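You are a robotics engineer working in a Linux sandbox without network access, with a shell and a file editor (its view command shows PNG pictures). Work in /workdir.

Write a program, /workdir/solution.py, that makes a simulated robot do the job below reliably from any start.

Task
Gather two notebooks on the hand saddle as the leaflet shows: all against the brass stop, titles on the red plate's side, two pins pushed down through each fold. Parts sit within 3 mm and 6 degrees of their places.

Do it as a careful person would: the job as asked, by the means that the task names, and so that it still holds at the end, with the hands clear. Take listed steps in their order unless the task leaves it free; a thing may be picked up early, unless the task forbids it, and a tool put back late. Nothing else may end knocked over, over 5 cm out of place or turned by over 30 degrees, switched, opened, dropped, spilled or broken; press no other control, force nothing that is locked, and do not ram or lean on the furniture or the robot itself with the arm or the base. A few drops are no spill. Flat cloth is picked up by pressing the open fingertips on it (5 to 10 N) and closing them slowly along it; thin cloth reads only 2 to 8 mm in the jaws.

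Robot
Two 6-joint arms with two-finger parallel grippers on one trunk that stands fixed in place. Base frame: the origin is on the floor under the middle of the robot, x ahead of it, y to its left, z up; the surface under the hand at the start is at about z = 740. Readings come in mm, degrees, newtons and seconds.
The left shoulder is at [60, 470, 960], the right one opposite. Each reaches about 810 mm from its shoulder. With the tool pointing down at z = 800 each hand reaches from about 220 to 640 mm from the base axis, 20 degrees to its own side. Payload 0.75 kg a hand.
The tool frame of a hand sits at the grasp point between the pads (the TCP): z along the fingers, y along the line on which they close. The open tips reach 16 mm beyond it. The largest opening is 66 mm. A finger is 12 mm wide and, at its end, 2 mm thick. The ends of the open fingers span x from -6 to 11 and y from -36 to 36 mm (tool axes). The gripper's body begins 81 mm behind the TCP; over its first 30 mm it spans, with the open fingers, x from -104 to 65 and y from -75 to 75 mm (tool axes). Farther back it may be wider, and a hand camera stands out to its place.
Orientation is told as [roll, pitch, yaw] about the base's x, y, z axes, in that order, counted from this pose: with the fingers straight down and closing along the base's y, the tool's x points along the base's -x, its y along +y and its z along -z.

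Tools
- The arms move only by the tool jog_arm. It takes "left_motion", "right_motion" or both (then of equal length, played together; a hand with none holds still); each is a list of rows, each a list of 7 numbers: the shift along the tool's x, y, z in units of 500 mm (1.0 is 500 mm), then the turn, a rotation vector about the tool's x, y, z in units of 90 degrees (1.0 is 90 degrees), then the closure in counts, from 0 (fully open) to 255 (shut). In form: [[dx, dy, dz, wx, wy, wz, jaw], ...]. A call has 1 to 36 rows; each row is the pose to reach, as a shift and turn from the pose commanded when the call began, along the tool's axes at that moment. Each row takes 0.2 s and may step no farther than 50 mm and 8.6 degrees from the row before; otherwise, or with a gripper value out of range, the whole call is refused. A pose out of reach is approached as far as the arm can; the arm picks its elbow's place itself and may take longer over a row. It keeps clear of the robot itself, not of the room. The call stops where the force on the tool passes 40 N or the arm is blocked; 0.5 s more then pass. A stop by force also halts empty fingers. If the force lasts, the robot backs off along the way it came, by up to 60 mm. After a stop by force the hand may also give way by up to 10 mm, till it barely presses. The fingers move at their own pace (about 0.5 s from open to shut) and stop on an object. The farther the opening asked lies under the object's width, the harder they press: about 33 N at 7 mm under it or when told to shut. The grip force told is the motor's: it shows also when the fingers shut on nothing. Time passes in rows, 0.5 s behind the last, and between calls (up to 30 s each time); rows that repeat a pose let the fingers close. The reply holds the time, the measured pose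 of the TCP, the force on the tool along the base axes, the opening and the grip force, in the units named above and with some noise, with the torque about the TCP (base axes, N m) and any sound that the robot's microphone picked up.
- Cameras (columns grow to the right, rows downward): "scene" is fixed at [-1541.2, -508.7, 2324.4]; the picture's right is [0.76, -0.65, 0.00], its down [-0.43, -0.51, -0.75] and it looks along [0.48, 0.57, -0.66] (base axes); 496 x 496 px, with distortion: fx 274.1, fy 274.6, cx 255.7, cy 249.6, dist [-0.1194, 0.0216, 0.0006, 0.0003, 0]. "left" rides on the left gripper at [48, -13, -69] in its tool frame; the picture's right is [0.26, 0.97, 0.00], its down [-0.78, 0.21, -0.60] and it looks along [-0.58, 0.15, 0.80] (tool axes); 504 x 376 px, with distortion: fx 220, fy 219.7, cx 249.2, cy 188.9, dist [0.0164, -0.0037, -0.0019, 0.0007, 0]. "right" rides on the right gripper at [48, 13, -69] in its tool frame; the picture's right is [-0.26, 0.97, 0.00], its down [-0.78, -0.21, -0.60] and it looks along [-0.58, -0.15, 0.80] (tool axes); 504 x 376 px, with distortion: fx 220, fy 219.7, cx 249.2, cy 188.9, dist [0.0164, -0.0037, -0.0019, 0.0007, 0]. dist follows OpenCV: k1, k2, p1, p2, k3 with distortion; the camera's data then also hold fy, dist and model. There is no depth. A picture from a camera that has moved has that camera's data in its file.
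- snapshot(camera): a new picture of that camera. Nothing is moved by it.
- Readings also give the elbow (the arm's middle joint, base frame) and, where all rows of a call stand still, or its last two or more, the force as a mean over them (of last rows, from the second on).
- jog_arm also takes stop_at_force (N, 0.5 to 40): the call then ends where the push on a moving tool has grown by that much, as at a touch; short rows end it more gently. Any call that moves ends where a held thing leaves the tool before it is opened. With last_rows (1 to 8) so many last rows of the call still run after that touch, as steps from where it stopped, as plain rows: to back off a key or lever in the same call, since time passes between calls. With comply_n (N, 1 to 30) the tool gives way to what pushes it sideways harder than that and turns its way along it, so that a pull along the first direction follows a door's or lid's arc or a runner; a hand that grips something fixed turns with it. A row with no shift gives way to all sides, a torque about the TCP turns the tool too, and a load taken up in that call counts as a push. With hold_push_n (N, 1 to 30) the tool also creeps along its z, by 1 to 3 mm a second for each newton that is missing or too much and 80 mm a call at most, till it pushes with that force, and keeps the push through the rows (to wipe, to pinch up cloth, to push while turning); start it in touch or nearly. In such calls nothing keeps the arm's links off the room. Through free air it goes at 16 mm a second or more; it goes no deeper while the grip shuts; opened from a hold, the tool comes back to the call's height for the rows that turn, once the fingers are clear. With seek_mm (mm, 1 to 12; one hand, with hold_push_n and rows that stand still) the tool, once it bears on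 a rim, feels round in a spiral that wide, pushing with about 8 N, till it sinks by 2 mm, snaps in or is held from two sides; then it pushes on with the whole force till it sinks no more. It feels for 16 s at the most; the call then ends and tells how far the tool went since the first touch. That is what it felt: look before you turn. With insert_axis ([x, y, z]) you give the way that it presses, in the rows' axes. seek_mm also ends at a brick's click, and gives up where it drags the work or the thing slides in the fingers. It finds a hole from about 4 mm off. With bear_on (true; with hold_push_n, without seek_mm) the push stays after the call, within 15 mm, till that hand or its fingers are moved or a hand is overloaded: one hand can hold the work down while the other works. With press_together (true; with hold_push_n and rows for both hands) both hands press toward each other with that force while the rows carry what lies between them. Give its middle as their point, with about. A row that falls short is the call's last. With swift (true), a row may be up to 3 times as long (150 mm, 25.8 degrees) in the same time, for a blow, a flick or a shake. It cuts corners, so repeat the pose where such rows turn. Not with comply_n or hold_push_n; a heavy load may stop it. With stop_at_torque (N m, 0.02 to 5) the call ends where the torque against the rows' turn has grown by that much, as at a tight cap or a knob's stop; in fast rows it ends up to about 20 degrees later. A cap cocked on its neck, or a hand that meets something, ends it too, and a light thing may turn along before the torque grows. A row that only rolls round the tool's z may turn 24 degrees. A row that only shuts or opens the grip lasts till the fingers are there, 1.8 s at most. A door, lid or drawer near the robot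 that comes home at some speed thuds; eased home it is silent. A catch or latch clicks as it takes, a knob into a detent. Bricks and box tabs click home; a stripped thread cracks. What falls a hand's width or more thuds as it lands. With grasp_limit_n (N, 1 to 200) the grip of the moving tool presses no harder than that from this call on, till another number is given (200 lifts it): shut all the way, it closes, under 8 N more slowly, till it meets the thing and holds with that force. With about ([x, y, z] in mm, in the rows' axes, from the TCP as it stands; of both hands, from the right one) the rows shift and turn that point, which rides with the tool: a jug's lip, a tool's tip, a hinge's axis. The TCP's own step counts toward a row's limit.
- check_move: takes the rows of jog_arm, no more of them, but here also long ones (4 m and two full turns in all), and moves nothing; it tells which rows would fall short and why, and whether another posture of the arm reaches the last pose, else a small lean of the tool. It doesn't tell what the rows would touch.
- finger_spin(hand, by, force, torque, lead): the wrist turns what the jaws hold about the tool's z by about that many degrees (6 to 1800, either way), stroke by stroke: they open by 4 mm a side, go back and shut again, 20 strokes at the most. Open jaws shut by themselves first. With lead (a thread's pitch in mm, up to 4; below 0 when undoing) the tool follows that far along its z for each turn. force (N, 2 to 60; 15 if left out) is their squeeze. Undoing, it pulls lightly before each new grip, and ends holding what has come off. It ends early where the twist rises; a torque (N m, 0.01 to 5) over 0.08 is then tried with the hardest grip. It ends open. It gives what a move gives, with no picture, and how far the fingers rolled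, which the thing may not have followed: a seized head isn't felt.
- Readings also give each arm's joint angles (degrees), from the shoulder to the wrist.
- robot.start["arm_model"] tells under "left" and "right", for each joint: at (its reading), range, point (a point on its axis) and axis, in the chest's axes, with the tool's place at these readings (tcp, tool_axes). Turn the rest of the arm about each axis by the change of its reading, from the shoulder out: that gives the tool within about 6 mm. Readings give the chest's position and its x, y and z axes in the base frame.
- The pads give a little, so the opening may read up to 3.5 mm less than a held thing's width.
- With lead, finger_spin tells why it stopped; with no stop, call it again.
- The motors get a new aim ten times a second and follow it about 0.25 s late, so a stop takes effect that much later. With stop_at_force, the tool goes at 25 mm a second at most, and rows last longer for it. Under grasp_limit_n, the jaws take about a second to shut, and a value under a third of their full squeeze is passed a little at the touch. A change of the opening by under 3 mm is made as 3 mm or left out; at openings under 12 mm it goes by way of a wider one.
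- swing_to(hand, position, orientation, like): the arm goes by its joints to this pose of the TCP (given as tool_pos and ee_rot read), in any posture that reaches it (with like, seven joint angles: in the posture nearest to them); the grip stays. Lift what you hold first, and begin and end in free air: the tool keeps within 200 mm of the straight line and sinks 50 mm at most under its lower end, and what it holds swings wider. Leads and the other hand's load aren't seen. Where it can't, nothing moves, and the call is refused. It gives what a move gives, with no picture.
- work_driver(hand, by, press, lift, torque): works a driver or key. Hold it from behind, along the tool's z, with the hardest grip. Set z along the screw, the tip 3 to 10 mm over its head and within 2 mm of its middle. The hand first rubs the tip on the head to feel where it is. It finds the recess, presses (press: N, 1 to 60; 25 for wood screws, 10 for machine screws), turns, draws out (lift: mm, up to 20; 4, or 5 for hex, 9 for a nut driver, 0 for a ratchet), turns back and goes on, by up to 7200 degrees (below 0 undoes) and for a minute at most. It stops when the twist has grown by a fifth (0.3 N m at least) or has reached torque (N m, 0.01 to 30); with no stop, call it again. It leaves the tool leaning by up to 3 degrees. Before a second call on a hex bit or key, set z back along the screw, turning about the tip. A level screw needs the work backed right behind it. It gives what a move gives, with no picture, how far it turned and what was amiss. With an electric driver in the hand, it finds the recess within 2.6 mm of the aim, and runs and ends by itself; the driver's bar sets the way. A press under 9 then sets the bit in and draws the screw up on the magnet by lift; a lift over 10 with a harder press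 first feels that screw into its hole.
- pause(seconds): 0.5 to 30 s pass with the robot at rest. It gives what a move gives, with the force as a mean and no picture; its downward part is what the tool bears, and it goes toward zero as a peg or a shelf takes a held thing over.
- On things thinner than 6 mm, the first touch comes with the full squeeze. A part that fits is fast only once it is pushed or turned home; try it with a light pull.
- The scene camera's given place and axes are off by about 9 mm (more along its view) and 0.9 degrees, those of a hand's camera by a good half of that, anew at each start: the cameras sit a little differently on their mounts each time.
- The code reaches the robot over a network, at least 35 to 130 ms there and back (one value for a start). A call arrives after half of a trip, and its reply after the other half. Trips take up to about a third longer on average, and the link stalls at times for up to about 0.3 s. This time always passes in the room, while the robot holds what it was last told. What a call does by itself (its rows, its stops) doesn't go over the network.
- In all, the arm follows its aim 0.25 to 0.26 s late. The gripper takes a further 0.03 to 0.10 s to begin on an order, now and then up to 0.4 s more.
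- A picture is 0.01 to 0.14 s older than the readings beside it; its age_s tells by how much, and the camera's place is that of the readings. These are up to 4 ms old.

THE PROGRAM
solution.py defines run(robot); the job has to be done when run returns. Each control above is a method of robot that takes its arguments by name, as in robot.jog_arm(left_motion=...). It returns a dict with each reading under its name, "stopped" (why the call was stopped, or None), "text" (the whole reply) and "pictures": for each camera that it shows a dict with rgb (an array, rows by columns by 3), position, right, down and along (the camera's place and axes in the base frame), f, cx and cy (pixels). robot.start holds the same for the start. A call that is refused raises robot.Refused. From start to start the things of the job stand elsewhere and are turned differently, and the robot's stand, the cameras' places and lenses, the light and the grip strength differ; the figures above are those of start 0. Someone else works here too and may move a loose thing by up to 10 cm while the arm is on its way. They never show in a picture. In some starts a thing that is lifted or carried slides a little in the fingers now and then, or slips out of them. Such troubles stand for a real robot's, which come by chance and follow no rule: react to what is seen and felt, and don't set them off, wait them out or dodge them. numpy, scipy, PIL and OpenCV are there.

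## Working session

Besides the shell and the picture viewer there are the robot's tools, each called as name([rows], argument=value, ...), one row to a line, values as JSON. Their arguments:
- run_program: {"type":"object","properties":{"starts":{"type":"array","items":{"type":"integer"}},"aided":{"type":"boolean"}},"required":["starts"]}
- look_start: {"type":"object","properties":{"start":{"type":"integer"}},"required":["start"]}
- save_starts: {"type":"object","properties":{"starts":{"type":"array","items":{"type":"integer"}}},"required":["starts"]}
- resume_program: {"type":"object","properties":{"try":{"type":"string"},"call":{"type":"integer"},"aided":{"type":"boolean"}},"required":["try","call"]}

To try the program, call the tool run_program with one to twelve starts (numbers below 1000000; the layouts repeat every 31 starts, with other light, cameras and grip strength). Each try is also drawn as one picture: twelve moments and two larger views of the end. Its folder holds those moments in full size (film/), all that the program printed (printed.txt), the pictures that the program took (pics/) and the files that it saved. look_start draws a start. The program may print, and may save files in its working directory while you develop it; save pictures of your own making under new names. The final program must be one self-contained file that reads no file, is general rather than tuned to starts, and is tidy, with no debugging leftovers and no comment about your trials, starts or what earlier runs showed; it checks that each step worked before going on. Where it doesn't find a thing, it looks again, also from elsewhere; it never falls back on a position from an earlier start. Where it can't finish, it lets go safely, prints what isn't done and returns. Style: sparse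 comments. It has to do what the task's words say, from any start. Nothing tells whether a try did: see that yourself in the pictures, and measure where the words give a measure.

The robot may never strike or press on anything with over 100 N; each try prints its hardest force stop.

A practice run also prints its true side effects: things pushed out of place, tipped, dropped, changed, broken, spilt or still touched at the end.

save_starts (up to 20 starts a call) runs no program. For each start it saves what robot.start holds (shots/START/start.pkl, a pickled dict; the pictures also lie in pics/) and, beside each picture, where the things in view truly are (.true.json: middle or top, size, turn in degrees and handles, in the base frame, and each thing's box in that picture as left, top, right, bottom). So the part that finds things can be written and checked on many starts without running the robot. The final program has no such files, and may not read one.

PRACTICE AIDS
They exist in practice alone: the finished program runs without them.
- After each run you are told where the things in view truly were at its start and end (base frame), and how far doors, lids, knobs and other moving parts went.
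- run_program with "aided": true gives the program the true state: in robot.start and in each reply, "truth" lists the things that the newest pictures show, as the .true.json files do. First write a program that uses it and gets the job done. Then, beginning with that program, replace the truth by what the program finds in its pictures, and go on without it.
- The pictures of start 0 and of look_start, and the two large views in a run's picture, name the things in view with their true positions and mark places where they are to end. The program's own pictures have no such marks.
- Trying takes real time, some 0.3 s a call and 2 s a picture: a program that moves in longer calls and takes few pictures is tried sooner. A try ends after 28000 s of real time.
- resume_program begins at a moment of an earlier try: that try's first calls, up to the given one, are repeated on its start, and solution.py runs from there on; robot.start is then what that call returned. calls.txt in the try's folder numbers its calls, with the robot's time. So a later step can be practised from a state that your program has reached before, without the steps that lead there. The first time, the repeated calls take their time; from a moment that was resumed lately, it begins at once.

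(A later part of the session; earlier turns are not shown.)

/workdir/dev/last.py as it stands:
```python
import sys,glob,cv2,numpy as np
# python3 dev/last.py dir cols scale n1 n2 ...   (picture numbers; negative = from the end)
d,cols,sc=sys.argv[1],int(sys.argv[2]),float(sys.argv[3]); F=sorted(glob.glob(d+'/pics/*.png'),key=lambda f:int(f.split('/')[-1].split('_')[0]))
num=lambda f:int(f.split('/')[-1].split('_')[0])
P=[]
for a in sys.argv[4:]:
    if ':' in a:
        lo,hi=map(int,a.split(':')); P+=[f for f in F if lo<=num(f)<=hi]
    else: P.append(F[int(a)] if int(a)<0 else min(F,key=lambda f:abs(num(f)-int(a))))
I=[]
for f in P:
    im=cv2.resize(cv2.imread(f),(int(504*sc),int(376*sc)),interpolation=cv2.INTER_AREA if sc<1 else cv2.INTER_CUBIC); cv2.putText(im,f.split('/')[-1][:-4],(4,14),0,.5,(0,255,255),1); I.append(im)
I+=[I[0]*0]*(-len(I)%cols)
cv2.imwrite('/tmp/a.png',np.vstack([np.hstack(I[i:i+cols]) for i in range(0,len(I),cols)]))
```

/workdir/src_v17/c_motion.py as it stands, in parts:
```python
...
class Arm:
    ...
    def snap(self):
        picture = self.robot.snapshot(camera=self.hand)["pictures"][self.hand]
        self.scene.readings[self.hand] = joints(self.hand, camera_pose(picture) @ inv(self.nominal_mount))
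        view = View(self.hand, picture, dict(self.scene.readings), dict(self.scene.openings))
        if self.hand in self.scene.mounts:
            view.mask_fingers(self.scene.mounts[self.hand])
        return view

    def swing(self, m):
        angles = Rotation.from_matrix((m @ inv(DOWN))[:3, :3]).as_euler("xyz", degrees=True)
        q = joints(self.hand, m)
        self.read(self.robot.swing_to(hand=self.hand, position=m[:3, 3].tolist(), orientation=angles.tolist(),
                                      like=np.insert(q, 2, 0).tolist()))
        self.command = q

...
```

run_program(starts=[310,311,312,313,314,315,316,317,318,319,320,321])

```text
start 310: the program ran to its end; ended at 1166 s after 763 calls; force stops 0; side effects: none; picture: runs/060_start310/film.png
truly, at the start (base frame, mm): gathering saddle middle [511.0, 14.0, 824.0], turned -89.0 degrees; white folded section middle [342.0, 332.0, 795.0], turned -89.0 degrees; white folded section middle [600.0, -355.0, 795.0], turned -39.0 degrees; yellow folded section middle [341.0, -109.0, 795.0], turned 42.0 degrees; yellow folded section middle [594.0, 333.0, 795.0], turned 75.0 degrees; blue folded section middle [447.0, 303.0, 795.0], turned -89.0 degrees; blue folded section middle [350.0, -308.0, 795.0], turned -89.0 degrees; teal folded cover middle [344.0, 162.0, 795.0], turned -89.0 degrees; purple folded cover middle [454.0, -277.0, 795.0], turned -89.0 degrees; red register pin middle [324.0, 35.0, 782.0], turned -89.0 degrees; red register pin middle [325.0, -15.0, 782.0], turned -89.0 degrees; red register pin middle [379.0, 36.0, 782.0], turned -89.0 degrees; red register pin middle [380.0, -14.0, 782.0], turned -89.0 degrees; gathering board middle [451.0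, 13.0, 757.0], turned -89.0 degrees
truly, at the end (base frame, mm): gathering saddle middle [511.0, 14.0, 824.0], turned -89.0 degrees; white folded section middle [510.0, 88.0, 836.0], turned -89.0 degrees; white folded section middle [512.0, -61.0, 836.0], turned -89.0 degrees; yellow folded section middle [512.0, -61.0, 840.0], turned -89.0 degrees; yellow folded section middle [510.0, 88.0, 840.0], turned 91.0 degrees; blue folded section middle [510.0, 88.0, 844.0], turned -89.0 degrees; blue folded section middle [512.0, -61.0, 844.0], turned 91.0 degrees; teal folded cover middle [510.0, 88.0, 848.0], turned -89.0 degrees; purple folded cover middle [512.0, -61.0, 848.0], turned -89.0 degrees; red register pin middle [510.0, 123.0, 879.0], turned -65.0 degrees; red register pin middle [510.0, 53.0, 879.0], turned -69.0 degrees; red register pin middle [512.0, -26.0, 879.0], turned -117.0 degrees; red register pin middle [513.0, -96.0, 879.0], turned -97.0 degrees; address label middle [519.0, 705.0, 816.0], turned -90.0 degrees
truly, parts that move: brown mailer right inner wall turns from 90 (shut) to 0 (open) degrees: -0 at the start, -0 to -0 on the way, -0 at the end; brown mailer right outer wall turns from 90 (shut) to 0 (open) degrees: -0 at the start, -0 to -0 on the way, -0 at the end; brown mailer right front ear turns from 90 (shut) to 0 (open) degrees: -0 at the start, -0 to -0 on the way, -0 at the end; brown mailer right back ear turns from 90 (shut) to 0 (open) degrees: 0 at the start, 0 to 0 on the way, 0 at the end; brown mailer right lid wing turns from 90 (shut) to 0 (open) degrees: 0 at the start, 0 to 0 on the way, 0 at the end

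start 311: the program ran to its end; ended at 1622 s after 1089 calls; force stops 0; side effects: none; picture: runs/060_start311/film.png
truly, at the start (base frame, mm): gathering saddle middle [541.0, 4.0, 824.0], turned 105.0 degrees; white folded section middle [312.0, 288.0, 795.0], turned -80.0 degrees; white folded section middle [603.0, -272.0, 788.0], turned 71.0 degrees; yellow folded section middle [286.0, -140.0, 788.0], turned -92.0 degrees; yellow folded section middle [613.0, 280.0, 788.0], turned 70.0 degrees; blue folded section middle [441.0, 286.0, 795.0], turned -90.0 degrees; blue folded section middle [323.0, -347.0, 795.0], turned -54.0 degrees; teal folded cover middle [344.0, 112.0, 795.0], turned 9.0 degrees; purple folded cover middle [441.0, -312.0, 795.0], turned 88.0 degrees; red register pin middle [314.0, 21.0, 782.0], turned -90.0 degrees; red register pin middle [314.0, -29.0, 782.0], turned -90.0 degrees; red register pin middle [369.0, 21.0, 782.0], turned -90.0 degrees; red register pin middle [369.0, -29.0, 782.0], turned -90.0 degrees; gathering board middle [440.0, -4.0, 757.0], turned -90.0 degrees
truly, at the end (base frame, mm): gathering saddle middle [552.0, 7.0, 824.0], turned 109.0 degrees; white folded section middle [528.0, 77.0, 836.0], turned -71.0 degrees; white folded section middle [576.0, -64.0, 836.0], turned 109.0 degrees; yellow folded section middle [576.0, -64.0, 840.0], turned 109.0 degrees; yellow folded section middle [528.0, 77.0, 840.0], turned 109.0 degrees; blue folded section middle [528.0, 77.0, 844.0], turned -71.0 degrees; blue folded section middle [576.0, -64.0, 844.0], turned -71.0 degrees; teal folded cover middle [576.0, -64.0, 848.0], turned 109.0 degrees; purple folded cover middle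 [528.0, 77.0, 848.0], turned 109.0 degrees; red register pin middle [517.0, 111.0, 879.0], turned -70.0 degrees; red register pin middle [586.0, -96.0, 879.0], turned -150.0 degrees; red register pin middle [564.0, -31.0, 879.0], turned -142.0 degrees; red register pin middle [538.0, 44.0, 879.0], turned -51.0 degrees; address label middle [519.0, 655.0, 816.0], turned -90.0 degrees; brown mailer right inner wall middle [404.0, 694.0, 741.0], turned to -0.0 degrees (shut 90.0, open 0.0)
truly, parts that move: brown mailer right inner wall turns from 90 (shut) to 0 (open) degrees: -0 at the start, -0 to -0 on the way, -0 at the end; brown mailer right outer wall turns from 90 (shut) to 0 (open) degrees: -0 at the start, -0 to -0 on the way, -0 at the end; brown mailer right front ear turns from 90 (shut) to 0 (open) degrees: -0 at the start, -0 to -0 on the way, -0 at the end; brown mailer right back ear turns from 90 (shut) to 0 (open) degrees: 0 at the start, 0 to 0 on the way, 0 at the end; brown mailer right lid wing turns from 90 (shut) to 0 (open) degrees: 0 at the start, 0 to 0 on the way, 0 at the end

start 312: the program ran to its end; ended at 885 s after 503 calls; force stops 0; side effects: none; picture: runs/060_start312/film.png
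truly, at the start (base frame, mm): gathering saddle middle [522.0, 53.0, 824.0], turned -85.0 degrees; white folded section middle [330.0, 357.0, 795.0], turned -85.0 degrees; white folded section middle [591.0, -233.0, 795.0], turned -85.0 degrees; yellow folded section middle [370.0, -111.0, 795.0], turned -85.0 degrees; yellow folded section middle [526.0, 378.0, 795.0], turned 88.0 degrees; blue folded section middle [437.0, 336.0, 795.0], turned -85.0 degrees; blue folded section middle [409.0, -350.0, 795.0], turned 95.0 degrees; teal folded cover middle [351.0, 164.0, 795.0], turned -179.0 degrees; purple folded cover middle [496.0, -216.0, 795.0], turned -99.0 degrees; red register pin middle [334.0, 60.0, 782.0], turned -85.0 degrees; red register pin middle [338.0, 11.0, 782.0], turned -85.0 degrees; red register pin middle [389.0, 65.0, 782.0], turned -85.0 degrees; red register pin middle [393.0, 15.0, 782.0], turned -85.0 degrees; gathering board middle [462.0, 47.0, 757.0], turned -85.0 degrees
truly, at the end (base frame, mm): gathering saddle middle [523.0, 53.0, 824.0], turned -85.0 degrees; white folded section middle [516.0, 127.0, 836.0], turned -85.0 degrees; white folded section middle [529.0, -21.0, 836.0], turned -85.0 degrees; yellow folded section middle [529.0, -21.0, 840.0], turned -85.0 degrees; yellow folded section middle [516.0, 127.0, 840.0], turned 95.0 degrees; blue folded section middle [516.0, 127.0, 844.0], turned -85.0 degrees; blue folded section middle [529.0, -21.0, 844.0], turned -85.0 degrees; teal folded cover middle [516.0, 127.0, 848.0], turned -85.0 degrees; purple folded cover middle [529.0, -21.0, 848.0], turned -85.0 degrees; red register pin middle [533.0, -55.0, 879.0], turned -91.0 degrees; red register pin middle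 [520.0, 93.0, 879.0], turned -49.0 degrees; red register pin middle [513.0, 161.0, 879.0], turned -71.0 degrees; red register pin middle [526.0, 15.0, 879.0], turned -130.0 degrees; address label middle [519.0, 705.0, 816.0], turned -90.0 degrees
truly, parts that move: brown mailer right inner wall turns from 90 (shut) to 0 (open) degrees: -0 at the start, -0 to -0 on the way, -0 at the end; brown mailer right outer wall turns from 90 (shut) to 0 (open) degrees: -0 at the start, -0 to -0 on the way, -0 at the end; brown mailer right front ear turns from 90 (shut) to 0 (open) degrees: -0 at the start, -0 to -0 on the way, -0 at the end; brown mailer right back ear turns from 90 (shut) to 0 (open) degrees: 0 at the start, 0 to 0 on the way, 0 at the end; brown mailer right lid wing turns from 90 (shut) to 0 (open) degrees: 0 at the start, 0 to 0 on the way, 0 at the end

start 313: the program ran to its end; ended at 994 s after 523 calls; force stops 0; side effects: none; picture: runs/060_start313/film.png
truly, at the start (base frame, mm): gathering saddle middle [505.0, -41.0, 824.0], turned -92.0 degrees; white folded section middle [343.0, 345.0, 795.0], turned -83.0 degrees; white folded section middle [609.0, -333.0, 788.0], turned 114.0 degrees; yellow folded section middle [357.0, -183.0, 795.0], turned -20.0 degrees; yellow folded section middle [615.0, 313.0, 788.0], turned -77.0 degrees; blue folded section middle [470.0, 301.0, 795.0], turned 59.0 degrees; blue folded section middle [331.0, -356.0, 795.0], turned -92.0 degrees; teal folded cover middle [371.0, 89.0, 795.0], turned 69.0 degrees; purple folded cover middle [437.0, -329.0, 795.0], turned -92.0 degrees; red register pin middle [320.0, -12.0, 782.0], turned -92.0 degrees; red register pin middle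 [318.0, -62.0, 782.0], turned -92.0 degrees; red register pin middle [375.0, -14.0, 782.0], turned -92.0 degrees; red register pin middle [373.0, -64.0, 782.0], turned -92.0 degrees; gathering board middle [445.0, -40.0, 757.0], turned -92.0 degrees
truly, at the end (base frame, mm): gathering saddle middle [505.0, -41.0, 824.0], turned -92.0 degrees; white folded section middle [507.0, 33.0, 836.0], turned -92.0 degrees; white folded section middle [503.0, -115.0, 836.0], turned 88.0 degrees; yellow folded section middle [503.0, -116.0, 840.0], turned 88.0 degrees; yellow folded section middle [507.0, 33.0, 840.0], turned -92.0 degrees; blue folded section middle [390.0, 325.0, 768.0], turned 88.0 degrees; blue folded section middle [503.0, -115.0, 844.0], turned 88.0 degrees; teal folded cover middle [371.0, 89.0, 795.0], turned 69.0 degrees; purple folded cover middle [437.0, -329.0, 795.0], turned -92.0 degrees; red register pin middle [320.0, -12.0, 782.0], turned -92.0 degrees; red register pin middle [318.0, -62.0, 782.0], turned -92.0 degrees; red register pin middle [375.0, -14.0, 782.0], turned -92.0 degrees; red register pin middle [373.0, -64.0, 782.0], turned -92.0 degrees; address label middle [519.0, 655.0, 816.0], turned -90.0 degrees; brown mailer right inner wall middle [404.0, 694.0, 741.0], turned to -0.0 degrees (shut 90.0, open 0.0)
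truly, parts that move: brown mailer right inner wall turns from 90 (shut) to 0 (open) degrees: -0 at the start, -0 to -0 on the way, -0 at the end; brown mailer right outer wall turns from 90 (shut) to 0 (open) degrees: -0 at the start, -0 to -0 on the way, -0 at the end; brown mailer right lid wing turns from 90 (shut) to 0 (open) degrees: 0 at the start, 0 to 0 on the way, 0 at the end; brown mailer front wall turns from 90 (shut) to 0 (open) degrees: 0 at the start, 0 to 0 on the way, 0 at the end; brown mailer right wall top turns from 90 (shut) to 0 (open) degrees: -0 at the start, -0 to -0 on the way, -0 at the end
Not done, as the blue section is not where it was. Still to place: blue section, teal cover, purple cover, red pin, red pin, red pin, red pin

start 314: the program ran to its end; ended at 946 s after 583 calls; force stops 0; side effects: none; picture: runs/060_start314/film.png
truly, at the start (base frame, mm): gathering saddle middle [497.0, -81.0, 824.0], turned -85.0 degrees; white folded section middle [343.0, 315.0, 795.0], turned -90.0 degrees; white folded section middle [615.0, -347.0, 794.0], turned 178.0 degrees; yellow folded section middle [325.0, -162.0, 795.0], turned -135.0 degrees; yellow folded section middle [595.0, 343.0, 795.0], turned 49.0 degrees; blue folded section middle [449.0, 335.0, 795.0], turned 113.0 degrees; blue folded section middle [340.0, -325.0, 795.0], turned -90.0 degrees; teal folded cover middle [370.0, 141.0, 795.0], turned -90.0 degrees; purple folded cover middle [461.0, -340.0, 795.0], turned -74.0 degrees; red register pin middle [320.0, 19.0, 782.0], turned -90.0 degrees; red register pin middle [320.0, -31.0, 782.0], turned -90.0 degrees; red register pin middle [375.0, 19.0, 782.0], turned -90.0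 degrees; red register pin middle [375.0, -31.0, 782.0], turned -90.0 degrees; gathering board middle [446.0, -5.0, 757.0], turned -90.0 degrees
truly, at the end (base frame, mm): gathering saddle middle [498.0, -80.0, 824.0], turned -85.0 degrees; white folded section middle [492.0, -5.0, 836.0], turned -85.0 degrees; white folded section middle [504.0, -154.0, 836.0], turned -85.0 degrees; yellow folded section middle [504.0, -154.0, 840.0], turned 95.0 degrees; yellow folded section middle [492.0, -5.0, 840.0], turned -85.0 degrees; blue folded section middle [492.0, -5.0, 844.0], turned -85.0 degrees; blue folded section middle [504.0, -154.0, 844.0], turned -85.0 degrees; teal folded cover middle [492.0, -5.0, 848.0], turned -85.0 degrees; purple folded cover middle [504.0, -154.0, 848.0], turned -85.0 degrees; red register pin middle [502.0, -118.0, 879.0], turned -116.0 degrees; red register pin middle [508.0, -188.0, 879.0], turned -116.0 degrees; red register pin middle [496.0, -40.0, 879.0], turned -106.0 degrees; red register pin middle [490.0, 29.0, 879.0], turned -74.0 degrees; address label middle [519.0, 705.0, 816.0], turned -90.0 degrees
truly, parts that move: brown mailer right inner wall turns from 90 (shut) to 0 (open) degrees: -0 at the start, -0 to -0 on the way, -0 at the end; brown mailer right outer wall turns from 90 (shut) to 0 (open) degrees: -0 at the start, -0 to -0 on the way, -0 at the end; brown mailer right front ear turns from 90 (shut) to 0 (open) degrees: -0 at the start, -0 to -0 on the way, -0 at the end; brown mailer right back ear turns from 90 (shut) to 0 (open) degrees: 0 at the start, 0 to 0 on the way, 0 at the end

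start 315: the program ran to its end; ended at 1685 s after 1116 calls; force stops 0; side effects: none; picture: runs/060_start315/film.png
truly, at the start (base frame, mm): gathering saddle middle [578.0, 67.0, 824.0], turned 118.0 degrees; white folded section middle [374.0, 365.0, 795.0], turned -88.0 degrees; white folded section middle [623.0, -238.0, 795.0], turned -92.0 degrees; yellow folded section middle [383.0, -79.0, 795.0], turned 85.0 degrees; yellow folded section middle [646.0, 410.0, 788.0], turned -82.0 degrees; blue folded section middle [504.0, 438.0, 795.0], turned 101.0 degrees; blue folded section middle [361.0, -316.0, 795.0], turned -70.0 degrees; teal folded cover middle [333.0, 169.0, 788.0], turned -97.0 degrees; purple folded cover middle [513.0, -349.0, 795.0], turned -60.0 degrees; red register pin middle [361.0, 68.0, 782.0], turned -88.0 degrees; red register pin middle [363.0, 18.0, 782.0], turned -88.0 degrees; red register pin middle [416.0, 70.0, 782.0], turned -88.0 degrees; red register pin middle [418.0, 20.0, 782.0], turned -88.0 degrees; gathering board middle [488.0, 48.0, 757.0], turned -88.0 degrees
truly, at the end (base frame, mm): gathering saddle middle [578.0, 67.0, 824.0], turned 118.0 degrees; white folded section middle [543.0, 132.0, 836.0], turned -62.0 degrees; white folded section middle [613.0, 1.0, 836.0], turned -62.0 degrees; yellow folded section middle [613.0, 1.0, 840.0], turned 118.0 degrees; yellow folded section middle [543.0, 132.0, 840.0], turned 118.0 degrees; blue folded section middle [543.0, 133.0, 844.0], turned -62.0 degrees; blue folded section middle [613.0, 1.0, 844.0], turned 118.0 degrees; teal folded cover middle [613.0, 1.0, 848.0], turned 118.0 degrees; purple folded cover middle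 [543.0, 133.0, 848.0], turned 118.0 degrees; red register pin middle [629.0, -29.0, 879.0], turned -129.0 degrees; red register pin middle [596.0, 32.0, 879.0], turned -40.0 degrees; red register pin middle [559.0, 102.0, 879.0], turned -52.0 degrees
truly, parts that move: brown mailer right inner wall turns from 90 (shut) to 0 (open) degrees: -0 at the start, -0 to -0 on the way, -0 at the end; brown mailer right outer wall turns from 90 (shut) to 0 (open) degrees: -0 at the start, -0 to -0 on the way, -0 at the end; brown mailer right front ear turns from 90 (shut) to 0 (open) degrees: -0 at the start, -0 to -0 on the way, -0 at the end; brown mailer right back ear turns from 90 (shut) to 0 (open) degrees: 0 at the start, 0 to 0 on the way, 0 at the end

start 316: the program ran to its end; ended at 976 s after 586 calls; force stops 0; side effects: none; picture: runs/060_start316/film.png
truly, at the start (base frame, mm): gathering saddle middle [599.0, 48.0, 824.0], turned -102.0 degrees; white folded section middle [416.0, 345.0, 795.0], turned -91.0 degrees; white folded section middle [632.0, -271.0, 795.0], turned -124.0 degrees; yellow folded section middle [402.0, -69.0, 795.0], turned 169.0 degrees; yellow folded section middle [628.0, 352.0, 795.0], turned -86.0 degrees; blue folded section middle [521.0, 314.0, 795.0], turned -91.0 degrees; blue folded section middle [427.0, -329.0, 795.0], turned -96.0 degrees; teal folded cover middle [405.0, 125.0, 795.0], turned -14.0 degrees; purple folded cover middle [515.0, -266.0, 795.0], turned -91.0 degrees; red register pin middle [392.0, 50.0, 782.0], turned -91.0 degrees; red register pin middle [391.0, 0.0, 782.0], turned -91.0 degrees; red register pin middle [447.0, 49.0, 782.0], turned -91.0 degrees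; red register pin middle [446.0, -1.0, 782.0], turned -91.0 degrees; gathering board middle [518.0, 24.0, 757.0], turned -91.0 degrees
truly, at the end (base frame, mm): gathering saddle middle [602.0, 47.0, 824.0], turned -103.0 degrees; white folded section middle [586.0, -25.0, 836.0], turned -103.0 degrees; yellow folded section middle [586.0, -26.0, 840.0], turned -103.0 degrees; blue folded section middle [619.0, 119.0, 844.0], turned -103.0 degrees; blue folded section middle [586.0, -26.0, 844.0], turned -103.0 degrees; teal folded cover middle [619.0, 120.0, 848.0], turned -103.0 degrees; purple folded cover middle [586.0, -26.0, 848.0], turned -103.0 degrees; red register pin middle [579.0, -59.0, 879.0], turned -133.0 degrees; red register pin middle [594.0, 9.0, 879.0], turned -143.0 degrees; red register pin middle [611.0, 86.0, 879.0], turned -43.0 degrees; red register pin middle [627.0, 154.0, 879.0], turned -96.0 degrees
truly, parts that move: brown mailer right inner wall turns from 90 (shut) to 0 (open) degrees: -0 at the start, -0 to -0 on the way, -0 at the end; brown mailer right lid wing turns from 90 (shut) to 0 (open) degrees: 0 at the start, 0 to 0 on the way, 0 at the end; brown mailer right back ear turns from 90 (shut) to 0 (open) degrees: 0 at the start, 0 to 0 on the way, 0 at the end

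start 317: the program ran to its end; ended at 904 s after 514 calls; force stops 0; side effects: none; picture: runs/060_start317/film.png
truly, at the start (base frame, mm): gathering saddle middle [509.0, 23.0, 824.0], turned -92.0 degrees; white folded section middle [353.0, 394.0, 795.0], turned 99.0 degrees; white folded section middle [616.0, -261.0, 793.0], turned -20.0 degrees; yellow folded section middle [339.0, -120.0, 795.0], turned -92.0 degrees; yellow folded section middle [610.0, 364.0, 795.0], turned -24.0 degrees; blue folded section middle [461.0, 315.0, 795.0], turned -92.0 degrees; blue folded section middle [321.0, -361.0, 795.0], turned -93.0 degrees; teal folded cover middle [367.0, 168.0, 795.0], turned -12.0 degrees; purple folded cover middle [436.0, -304.0, 795.0], turned 91.0 degrees; red register pin middle [325.0, 54.0, 782.0], turned -92.0 degrees; red register pin middle [323.0, 4.0, 782.0], turned -92.0 degrees; red register pin middle [379.0, 52.0, 782.0], turned -92.0 degrees; red register pin middle [378.0, 2.0, 782.0], turned -92.0 degrees; gathering board middle [450.0, 26.0, 757.0], turned -92.0 degrees
truly, at the end (base frame, mm): gathering saddle middle [510.0, 23.0, 824.0], turned -92.0 degrees; white folded section middle [513.0, 98.0, 836.0], turned 88.0 degrees; white folded section middle [507.0, -51.0, 836.0], turned 88.0 degrees; yellow folded section middle [507.0, -51.0, 840.0], turned -92.0 degrees; yellow folded section middle [513.0, 98.0, 840.0], turned -92.0 degrees; blue folded section middle [513.0, 98.0, 844.0], turned -92.0 degrees; blue folded section middle [507.0, -51.0, 844.0], turned 88.0 degrees; teal folded cover middle [513.0, 98.0, 848.0], turned -92.0 degrees; purple folded cover middle [507.0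, -51.0, 848.0], turned -92.0 degrees; red register pin middle [514.0, 133.0, 879.0], turned -76.0 degrees; red register pin middle [506.0, -86.0, 879.0], turned -115.0 degrees; red register pin middle [509.0, -16.0, 879.0], turned -124.0 degrees; red register pin middle [511.0, 62.0, 879.0], turned -67.0 degrees; address label middle [519.0, 705.0, 816.0], turned -90.0 degrees
truly, parts that move: brown mailer right inner wall turns from 90 (shut) to 0 (open) degrees: -0 at the start, -0 to -0 on the way, -0 at the end; brown mailer right outer wall turns from 90 (shut) to 0 (open) degrees: -0 at the start, -0 to -0 on the way, -0 at the end; brown mailer front wall turns from 90 (shut) to 0 (open) degrees: 0 at the start, 0 to 0 on the way, 0 at the end

start 318: the program ran to its end; ended at 1022 s after 600 calls; force stops 0; side effects: none; picture: runs/060_start318/film.png
truly, at the start (base frame, mm): gathering saddle middle [560.0, 42.0, 824.0], turned -90.0 degrees; white folded section middle [395.0, 362.0, 795.0], turned -90.0 degrees; white folded section middle [649.0, -304.0, 795.0], turned 155.0 degrees; yellow folded section middle [395.0, -108.0, 795.0], turned -90.0 degrees; yellow folded section middle [640.0, 306.0, 788.0], turned 90.0 degrees; blue folded section middle [500.0, 332.0, 795.0], turned -90.0 degrees; blue folded section middle [370.0, -325.0, 795.0], turned 114.0 degrees; teal folded cover middle [395.0, 192.0, 795.0], turned -90.0 degrees; purple folded cover middle [493.0, -214.0, 795.0], turned 73.0 degrees; red register pin middle [374.0, 66.0, 782.0], turned -90.0 degrees; red register pin middle [374.0, 16.0, 782.0], turned -90.0 degrees; red register pin middle [429.0, 66.0, 782.0], turned -90.0 degrees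; red register pin middle [429.0, 16.0, 782.0], turned -90.0 degrees; gathering board middle [500.0, 42.0, 757.0], turned -90.0 degrees
truly, at the end (base frame, mm): gathering saddle middle [561.0, 42.0, 824.0], turned -90.0 degrees; white folded section middle [561.0, 116.0, 836.0], turned -90.0 degrees; white folded section middle [561.0, -32.0, 836.0], turned -90.0 degrees; yellow folded section middle [561.0, -32.0, 840.0], turned -90.0 degrees; yellow folded section middle [561.0, 116.0, 840.0], turned 90.0 degrees; blue folded section middle [561.0, 116.0, 844.0], turned -90.0 degrees; blue folded section middle [561.0, -32.0, 844.0], turned -90.0 degrees; teal folded cover middle [561.0, 116.0, 848.0], turned -90.0 degrees; purple folded cover middle [561.0, -32.0, 848.0], turned -90.0 degrees; red register pin middle [561.0, 151.0, 879.0], turned -90.0 degrees; red register pin middle [561.0, 81.0, 879.0], turned -48.0 degrees; red register pin middle [561.0, -66.0, 879.0], turned -118.0 degrees; red register pin middle [561.0, 4.0, 879.0], turned -131.0 degrees; address label middle [569.0, 655.0, 816.0], turned -90.0 degrees
truly, parts that move: brown mailer right inner wall turns from 90 (shut) to 0 (open) degrees: -0 at the start, -0 to -0 on the way, -0 at the end; brown mailer right outer wall turns from 90 (shut) to 0 (open) degrees: -0 at the start, -0 to -0 on the way, -0 at the end; brown mailer right front ear turns from 90 (shut) to 0 (open) degrees: -0 at the start, -0 to -0 on the way, -0 at the end; brown mailer right lid wing turns from 90 (shut) to 0 (open) degrees: 0 at the start, 0 to 0 on the way, 0 at the end; brown mailer right back ear turns from 90 (shut) to 0 (open) degrees: 0 at the start, 0 to 0 on the way, 0 at the end

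start 319: the program ran to its end; ended at 1333 s after 771 calls; force stops 0; side effects: none; picture: runs/060_start319/film.png
truly, at the start (base frame, mm): gathering saddle middle [538.0, -16.0, 824.0], turned -70.0 degrees; white folded section middle [346.0, 304.0, 795.0], turned -91.0 degrees; white folded section middle [589.0, -259.0, 795.0], turned 178.0 degrees; yellow folded section middle [336.0, -166.0, 795.0], turned -91.0 degrees; yellow folded section middle [574.0, 338.0, 795.0], turned -142.0 degrees; blue folded section middle [450.0, 272.0, 795.0], turned -91.0 degrees; blue folded section middle [329.0, -365.0, 795.0], turned -114.0 degrees; teal folded cover middle [302.0, 134.0, 795.0], turned 102.0 degrees; purple folded cover middle [457.0, -331.0, 795.0], turned -88.0 degrees; red register pin middle [319.0, 9.0, 782.0], turned -91.0 degrees; red register pin middle [318.0, -41.0, 782.0], turned -91.0 degrees; red register pin middle [374.0, 8.0, 782.0], turned -91.0 degrees; red register pin middle [373.0, -42.0, 782.0], turned -91.0 degrees; gathering board middle [444.0, -18.0, 757.0], turned -91.0 degrees
truly, at the end (base frame, mm): gathering saddle middle [541.0, -15.0, 824.0], turned -69.0 degrees; white folded section middle [515.0, 54.0, 836.0], turned -69.0 degrees; white folded section middle [568.0, -85.0, 836.0], turned 111.0 degrees; yellow folded section middle [568.0, -85.0, 840.0], turned -69.0 degrees; yellow folded section middle [515.0, 54.0, 840.0], turned -69.0 degrees; blue folded section middle [515.0, 54.0, 844.0], turned -69.0 degrees; blue folded section middle [568.0, -85.0, 844.0], turned 111.0 degrees; teal folded cover middle [515.0, 54.0, 848.0], turned -69.0 degrees; purple folded cover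 middle [568.0, -85.0, 848.0], turned -69.0 degrees; red register pin middle [580.0, -117.0, 879.0], turned -154.0 degrees; red register pin middle [503.0, 86.0, 879.0], turned -69.0 degrees; red register pin middle [555.0, -52.0, 879.0], turned -147.0 degrees; red register pin middle [527.0, 21.0, 879.0], turned -50.0 degrees; address label middle [519.0, 705.0, 816.0], turned -90.0 degrees
truly, parts that move: brown mailer right inner wall turns from 90 (shut) to 0 (open) degrees: -0 at the start, -0 to -0 on the way, -0 at the end; brown mailer right outer wall turns from 90 (shut) to 0 (open) degrees: -0 at the start, -0 to -0 on the way, -0 at the end; brown mailer right front ear turns from 90 (shut) to 0 (open) degrees: -0 at the start, -0 to -0 on the way, -0 at the end; brown mailer right wall top turns from 90 (shut) to 0 (open) degrees: -0 at the start, -0 to -0 on the way, -0 at the end; brown mailer right lid wing turns from 90 (shut) to 0 (open) degrees: 0 at the start, 0 to 0 on the way, 0 at the end

start 320: the program ran to its end; ended at 1106 s after 630 calls; force stops 0; side effects: none; picture: runs/060_start320/film.png
truly, at the start (base frame, mm): gathering saddle middle [549.0, 0.0, 824.0], turned -91.0 degrees; white folded section middle [376.0, 323.0, 795.0], turned -108.0 degrees; white folded section middle [634.0, -296.0, 788.0], turned -85.0 degrees; yellow folded section middle [370.0, -143.0, 795.0], turned 23.0 degrees; yellow folded section middle [641.0, 350.0, 795.0], turned -137.0 degrees; blue folded section middle [500.0, 311.0, 795.0], turned -75.0 degrees; blue folded section middle [370.0, -352.0, 795.0], turned -96.0 degrees; teal folded cover middle [400.0, 135.0, 795.0], turned 43.0 degrees; purple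 folded cover middle [482.0, -288.0, 795.0], turned -91.0 degrees; red register pin middle [364.0, 28.0, 782.0], turned -91.0 degrees; red register pin middle [363.0, -22.0, 782.0], turned -91.0 degrees; red register pin middle [419.0, 27.0, 782.0], turned -91.0 degrees; red register pin middle [418.0, -23.0, 782.0], turned -91.0 degrees; gathering board middle [489.0, 1.0, 757.0], turned -91.0 degrees
truly, at the end (base frame, mm): gathering saddle middle [550.0, 0.0, 824.0], turned -91.0 degrees; white folded section middle [552.0, 74.0, 836.0], turned -91.0 degrees; white folded section middle [548.0, -74.0, 836.0], turned -91.0 degrees; yellow folded section middle [548.0, -74.0, 840.0], turned 89.0 degrees; yellow folded section middle [552.0, 75.0, 840.0], turned 89.0 degrees; blue folded section middle [552.0, 75.0, 844.0], turned -91.0 degrees; blue folded section middle [548.0, -74.0, 844.0], turned 89.0 degrees; teal folded cover middle [552.0, 75.0, 848.0], turned -91.0 degrees; purple folded cover middle [548.0, -74.0, 848.0], turned -91.0 degrees; red register pin middle [548.0, -109.0, 879.0], turned -114.0 degrees; red register pin middle [553.0, 109.0, 879.0], turned -81.0 degrees; red register pin middle [551.0, 39.0, 879.0], turned -53.0 degrees; red register pin middle [549.0, -39.0, 879.0], turned -132.0 degrees; address label middle [569.0, 655.0, 816.0], turned -90.0 degrees
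truly, parts that move: brown mailer right inner wall turns from 90 (shut) to 0 (open) degrees: -0 at the start, -0 to -0 on the way, -0 at the end; brown mailer right outer wall turns from 90 (shut) to 0 (open) degrees: -0 at the start, -0 to -0 on the way, -0 at the end; brown mailer right front ear turns from 90 (shut) to 0 (open) degrees: -0 at the start, -0 to -0 on the way, -0 at the end; brown mailer right back ear turns from 90 (shut) to 0 (open) degrees: 0 at the start, 0 to 0 on the way, 0 at the end; brown mailer right lid wing turns from 90 (shut) to 0 (open) degrees: 0 at the start, 0 to 0 on the way, 0 at the end; brown mailer right wall top turns from 90 (shut) to 0 (open) degrees: -0 at the start, -0 to -0 on the way, -0 at the end

start 321: the program ran to its end; ended at 1175 s after 682 calls; force stops 0; side effects: none; picture: runs/060_start321/film.png
truly, at the start (base frame, mm): gathering saddle middle [559.0, 39.0, 824.0], turned 72.0 degrees; white folded section middle [346.0, 364.0, 795.0], turned -91.0 degrees; white folded section middle [565.0, -273.0, 795.0], turned 78.0 degrees; yellow folded section middle [340.0, -106.0, 795.0], turned -91.0 degrees; yellow folded section middle [565.0, 309.0, 795.0], turned 126.0 degrees; blue folded section middle [450.0, 332.0, 795.0], turned -91.0 degrees; blue folded section middle [322.0, -315.0, 795.0], turned -119.0 degrees; teal folded cover middle [334.0, 205.0, 795.0], turned 102.0 degrees; purple folded cover middle [455.0, -252.0, 795.0], turned 86.0 degrees; red register pin middle [321.0, 68.0, 782.0], turned -91.0 degrees; red register pin middle [321.0, 18.0, 782.0], turned -91.0 degrees; red register pin middle [376.0, 67.0, 782.0], turned -91.0 degrees; red register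 pin middle [376.0, 17.0, 782.0], turned -91.0 degrees; gathering board middle [447.0, 43.0, 757.0], turned -91.0 degrees
truly, at the end (base frame, mm): gathering saddle middle [561.0, 38.0, 824.0], turned 72.0 degrees; white folded section middle [538.0, -32.0, 836.0], turned 72.0 degrees; yellow folded section middle [538.0, -32.0, 840.0], turned 72.0 degrees; blue folded section middle [538.0, -32.0, 844.0], turned 72.0 degrees; teal folded cover middle [538.0, -32.0, 848.0], turned 72.0 degrees; purple folded cover middle [584.0, 109.0, 848.0], turned 72.0 degrees; red register pin middle [573.0, 75.0, 879.0], turned -111.0 degrees; red register pin middle [526.0, -65.0, 879.0], turned -110.0 degrees; red register pin middle [548.0, 1.0, 879.0], turned -154.0 degrees; address label middle [519.0, 705.0, 816.0], turned -90.0 degrees
truly, parts that move: brown mailer right inner wall turns from 90 (shut) to 0 (open) degrees: -0 at the start, -0 to -0 on the way, -0 at the end; brown mailer right outer wall turns from 90 (shut) to 0 (open) degrees: -0 at the start, -0 to -0 on the way, -0 at the end; brown mailer right front ear turns from 90 (shut) to 0 (open) degrees: -0 at the start, -0 to -0 on the way, -0 at the end; brown mailer right back ear turns from 90 (shut) to 0 (open) degrees: 0 at the start, 0 to 0 on the way, 0 at the end; brown mailer right lid wing turns from 90 (shut) to 0 (open) degrees: 0 at the start, 0 to 0 on the way, 0 at the end
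```

```bash
cd /workdir; python3 - <<'EOF'
import glob,cv2,numpy as np
I=[]
for s,idx in ((315,(-22,-20,-18,-16,-3,-1)),(321,(-22,-20,-18,-16,-3,-1))):
    F=sorted(glob.glob(f'runs/060_start{s}/pics/*.png'),key=lambda f:int(f.split('/')[-1].split('_')[0]))
    for i in idx:
        im=cv2.imread(F[i]); cv2.putText(im,f"{s} "+F[i].split('/')[-1][:-4],(4,14),0,.5,(0,255,255),1); I.append(im)
cv2.imwrite('/tmp/b.png',np.vstack([np.hstack(I[i:i+3]) for i in range(0,12,3)]))
EOF
awk '{print $1,$2,$4}' runs/060_start313/calls.txt | sed -n 225,300p | sed 's/jog_arm/j/;s/snapshot/S/;s/swing_to/W/' | tr '\n' ';'
```

```text
225 436.1 W;226 437.5 j;227 439.5 j;228 444.2 j;229 444.4 S;230 450.4 j;231 450.5 S;232 452.5 j;233 452.6 S;234 454.6 j;235 454.7 S;236 457.1 j;237 458.7 j;238 460.3 j;239 460.4 S;240 468.1 j;241 468.2 S;242 470.3 j;243 470.4 S;244 472.8 j;245 472.9 S;246 474.8 j;247 476.2 j;248 478.6 j;249 478.8 S;250 481.0 j;251 481.1 S;252 483.6 j;253 483.7 S;254 487.7 j;255 490.9 j;256 491.8 W;257 493.2 j;258 495.2 j;259 499.9 j;260 500.0 S;261 504.8 j;262 504.9 S;263 507.3 j;264 507.4 S;265 509.1 j;266 512.9 j;267 514.3 j;268 515.4 j;269 519.0 j;270 521.2 j;271 522.1 W;272 523.5 j;273 525.5 j;274 530.9 j;275 531.0 S;276 538.1 j;277 543.9 j;278 544.0 S;279 546.0 j;280 546.1 S;281 548.1 j;282 548.3 S;283 549.8 j;284 552.1 j;285 553.7 j;286 555.3 j;287 555.5 S;288 558.5 j;289 559.3 W;290 560.7 j;291 562.2 j;292 568.8 j;293 570.4 j;294 572.1 W;295 572.2 S;296 573.8 W;297 574.0 S;298 575.7 W;299 575.8 S;300 577.7 W;
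```

View /tmp/b.png

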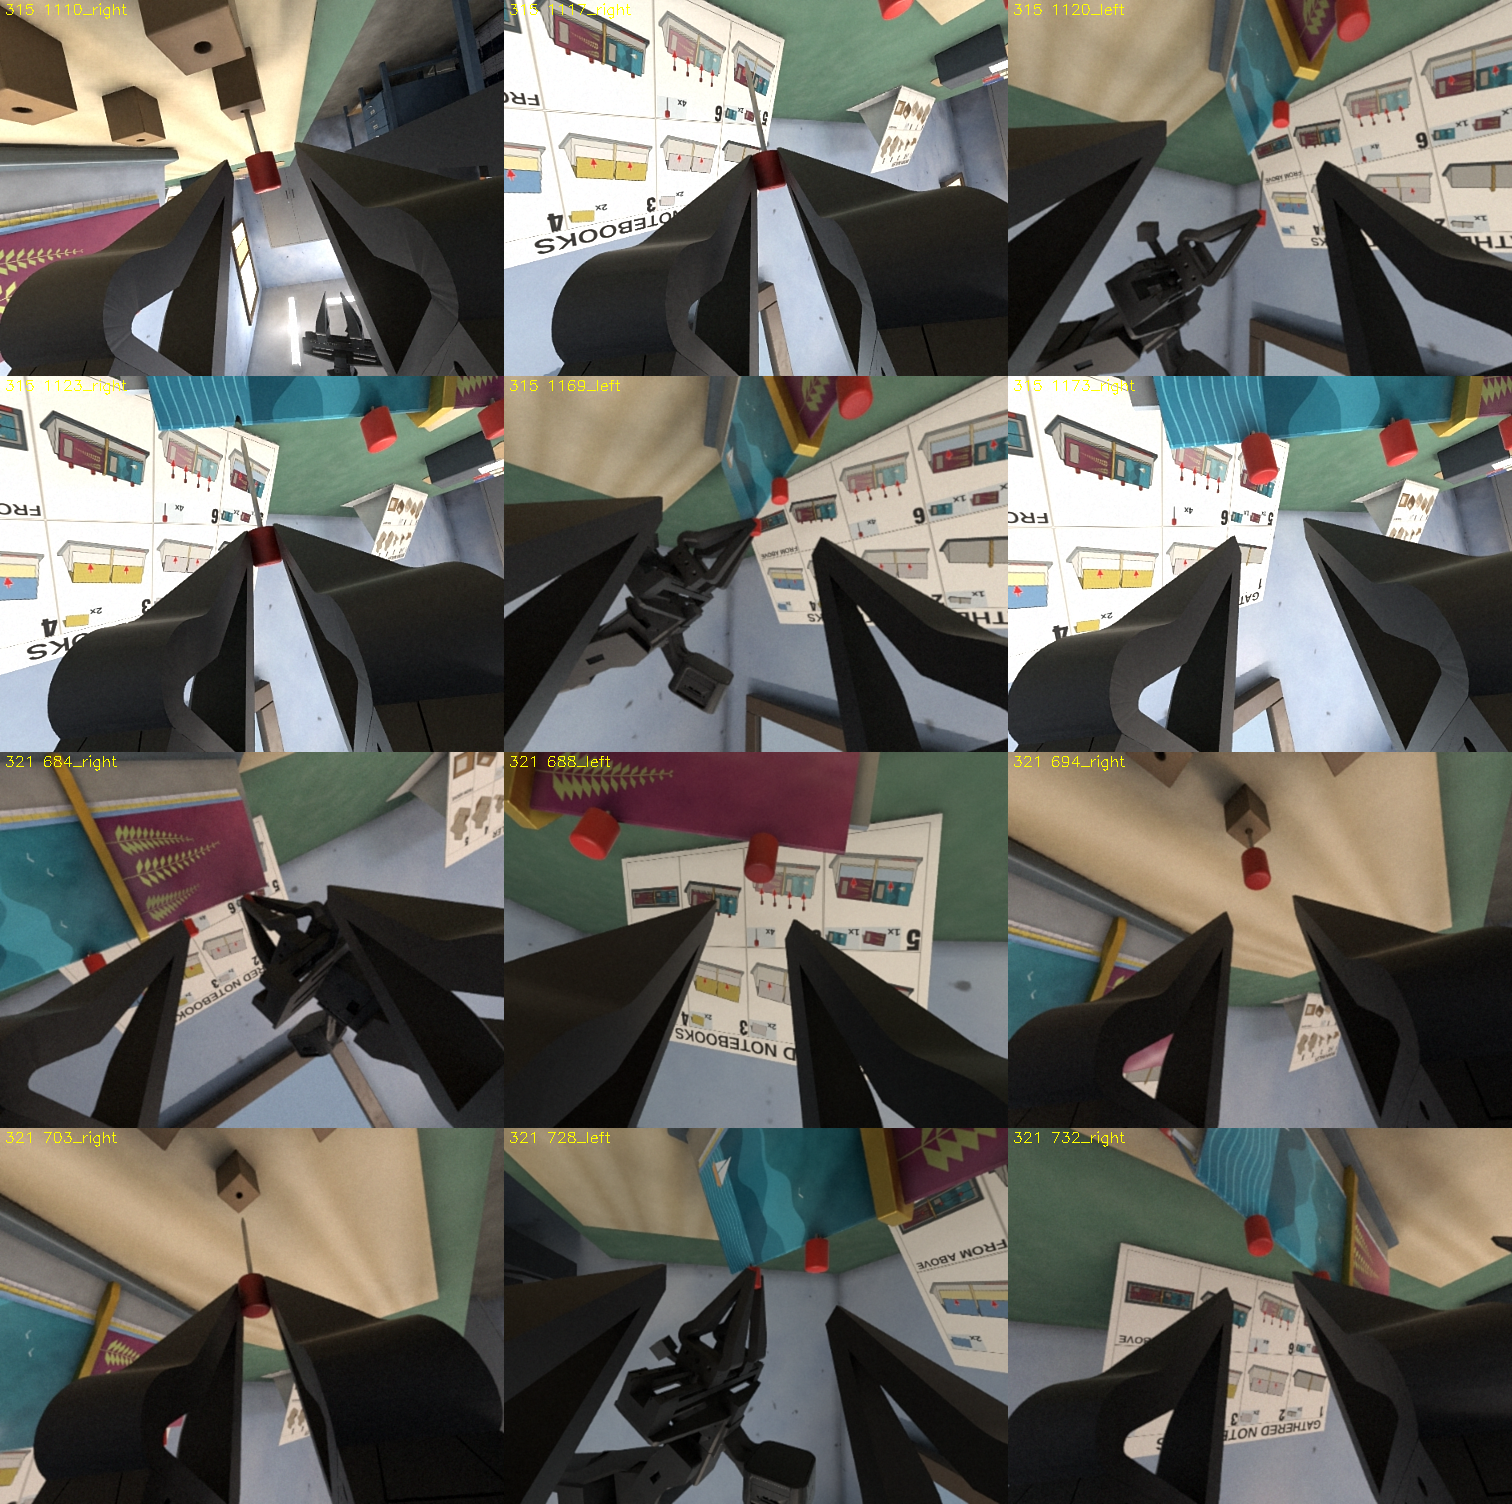

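```bash
cd /workdir && python3 dev/last.py runs/060_start315 4 0.7 1085:1108 && cp /tmp/a.png /tmp/b.png; python3 dev/last.py runs/060_start313 5 0.6 305:362
```

```text
(no output)
```

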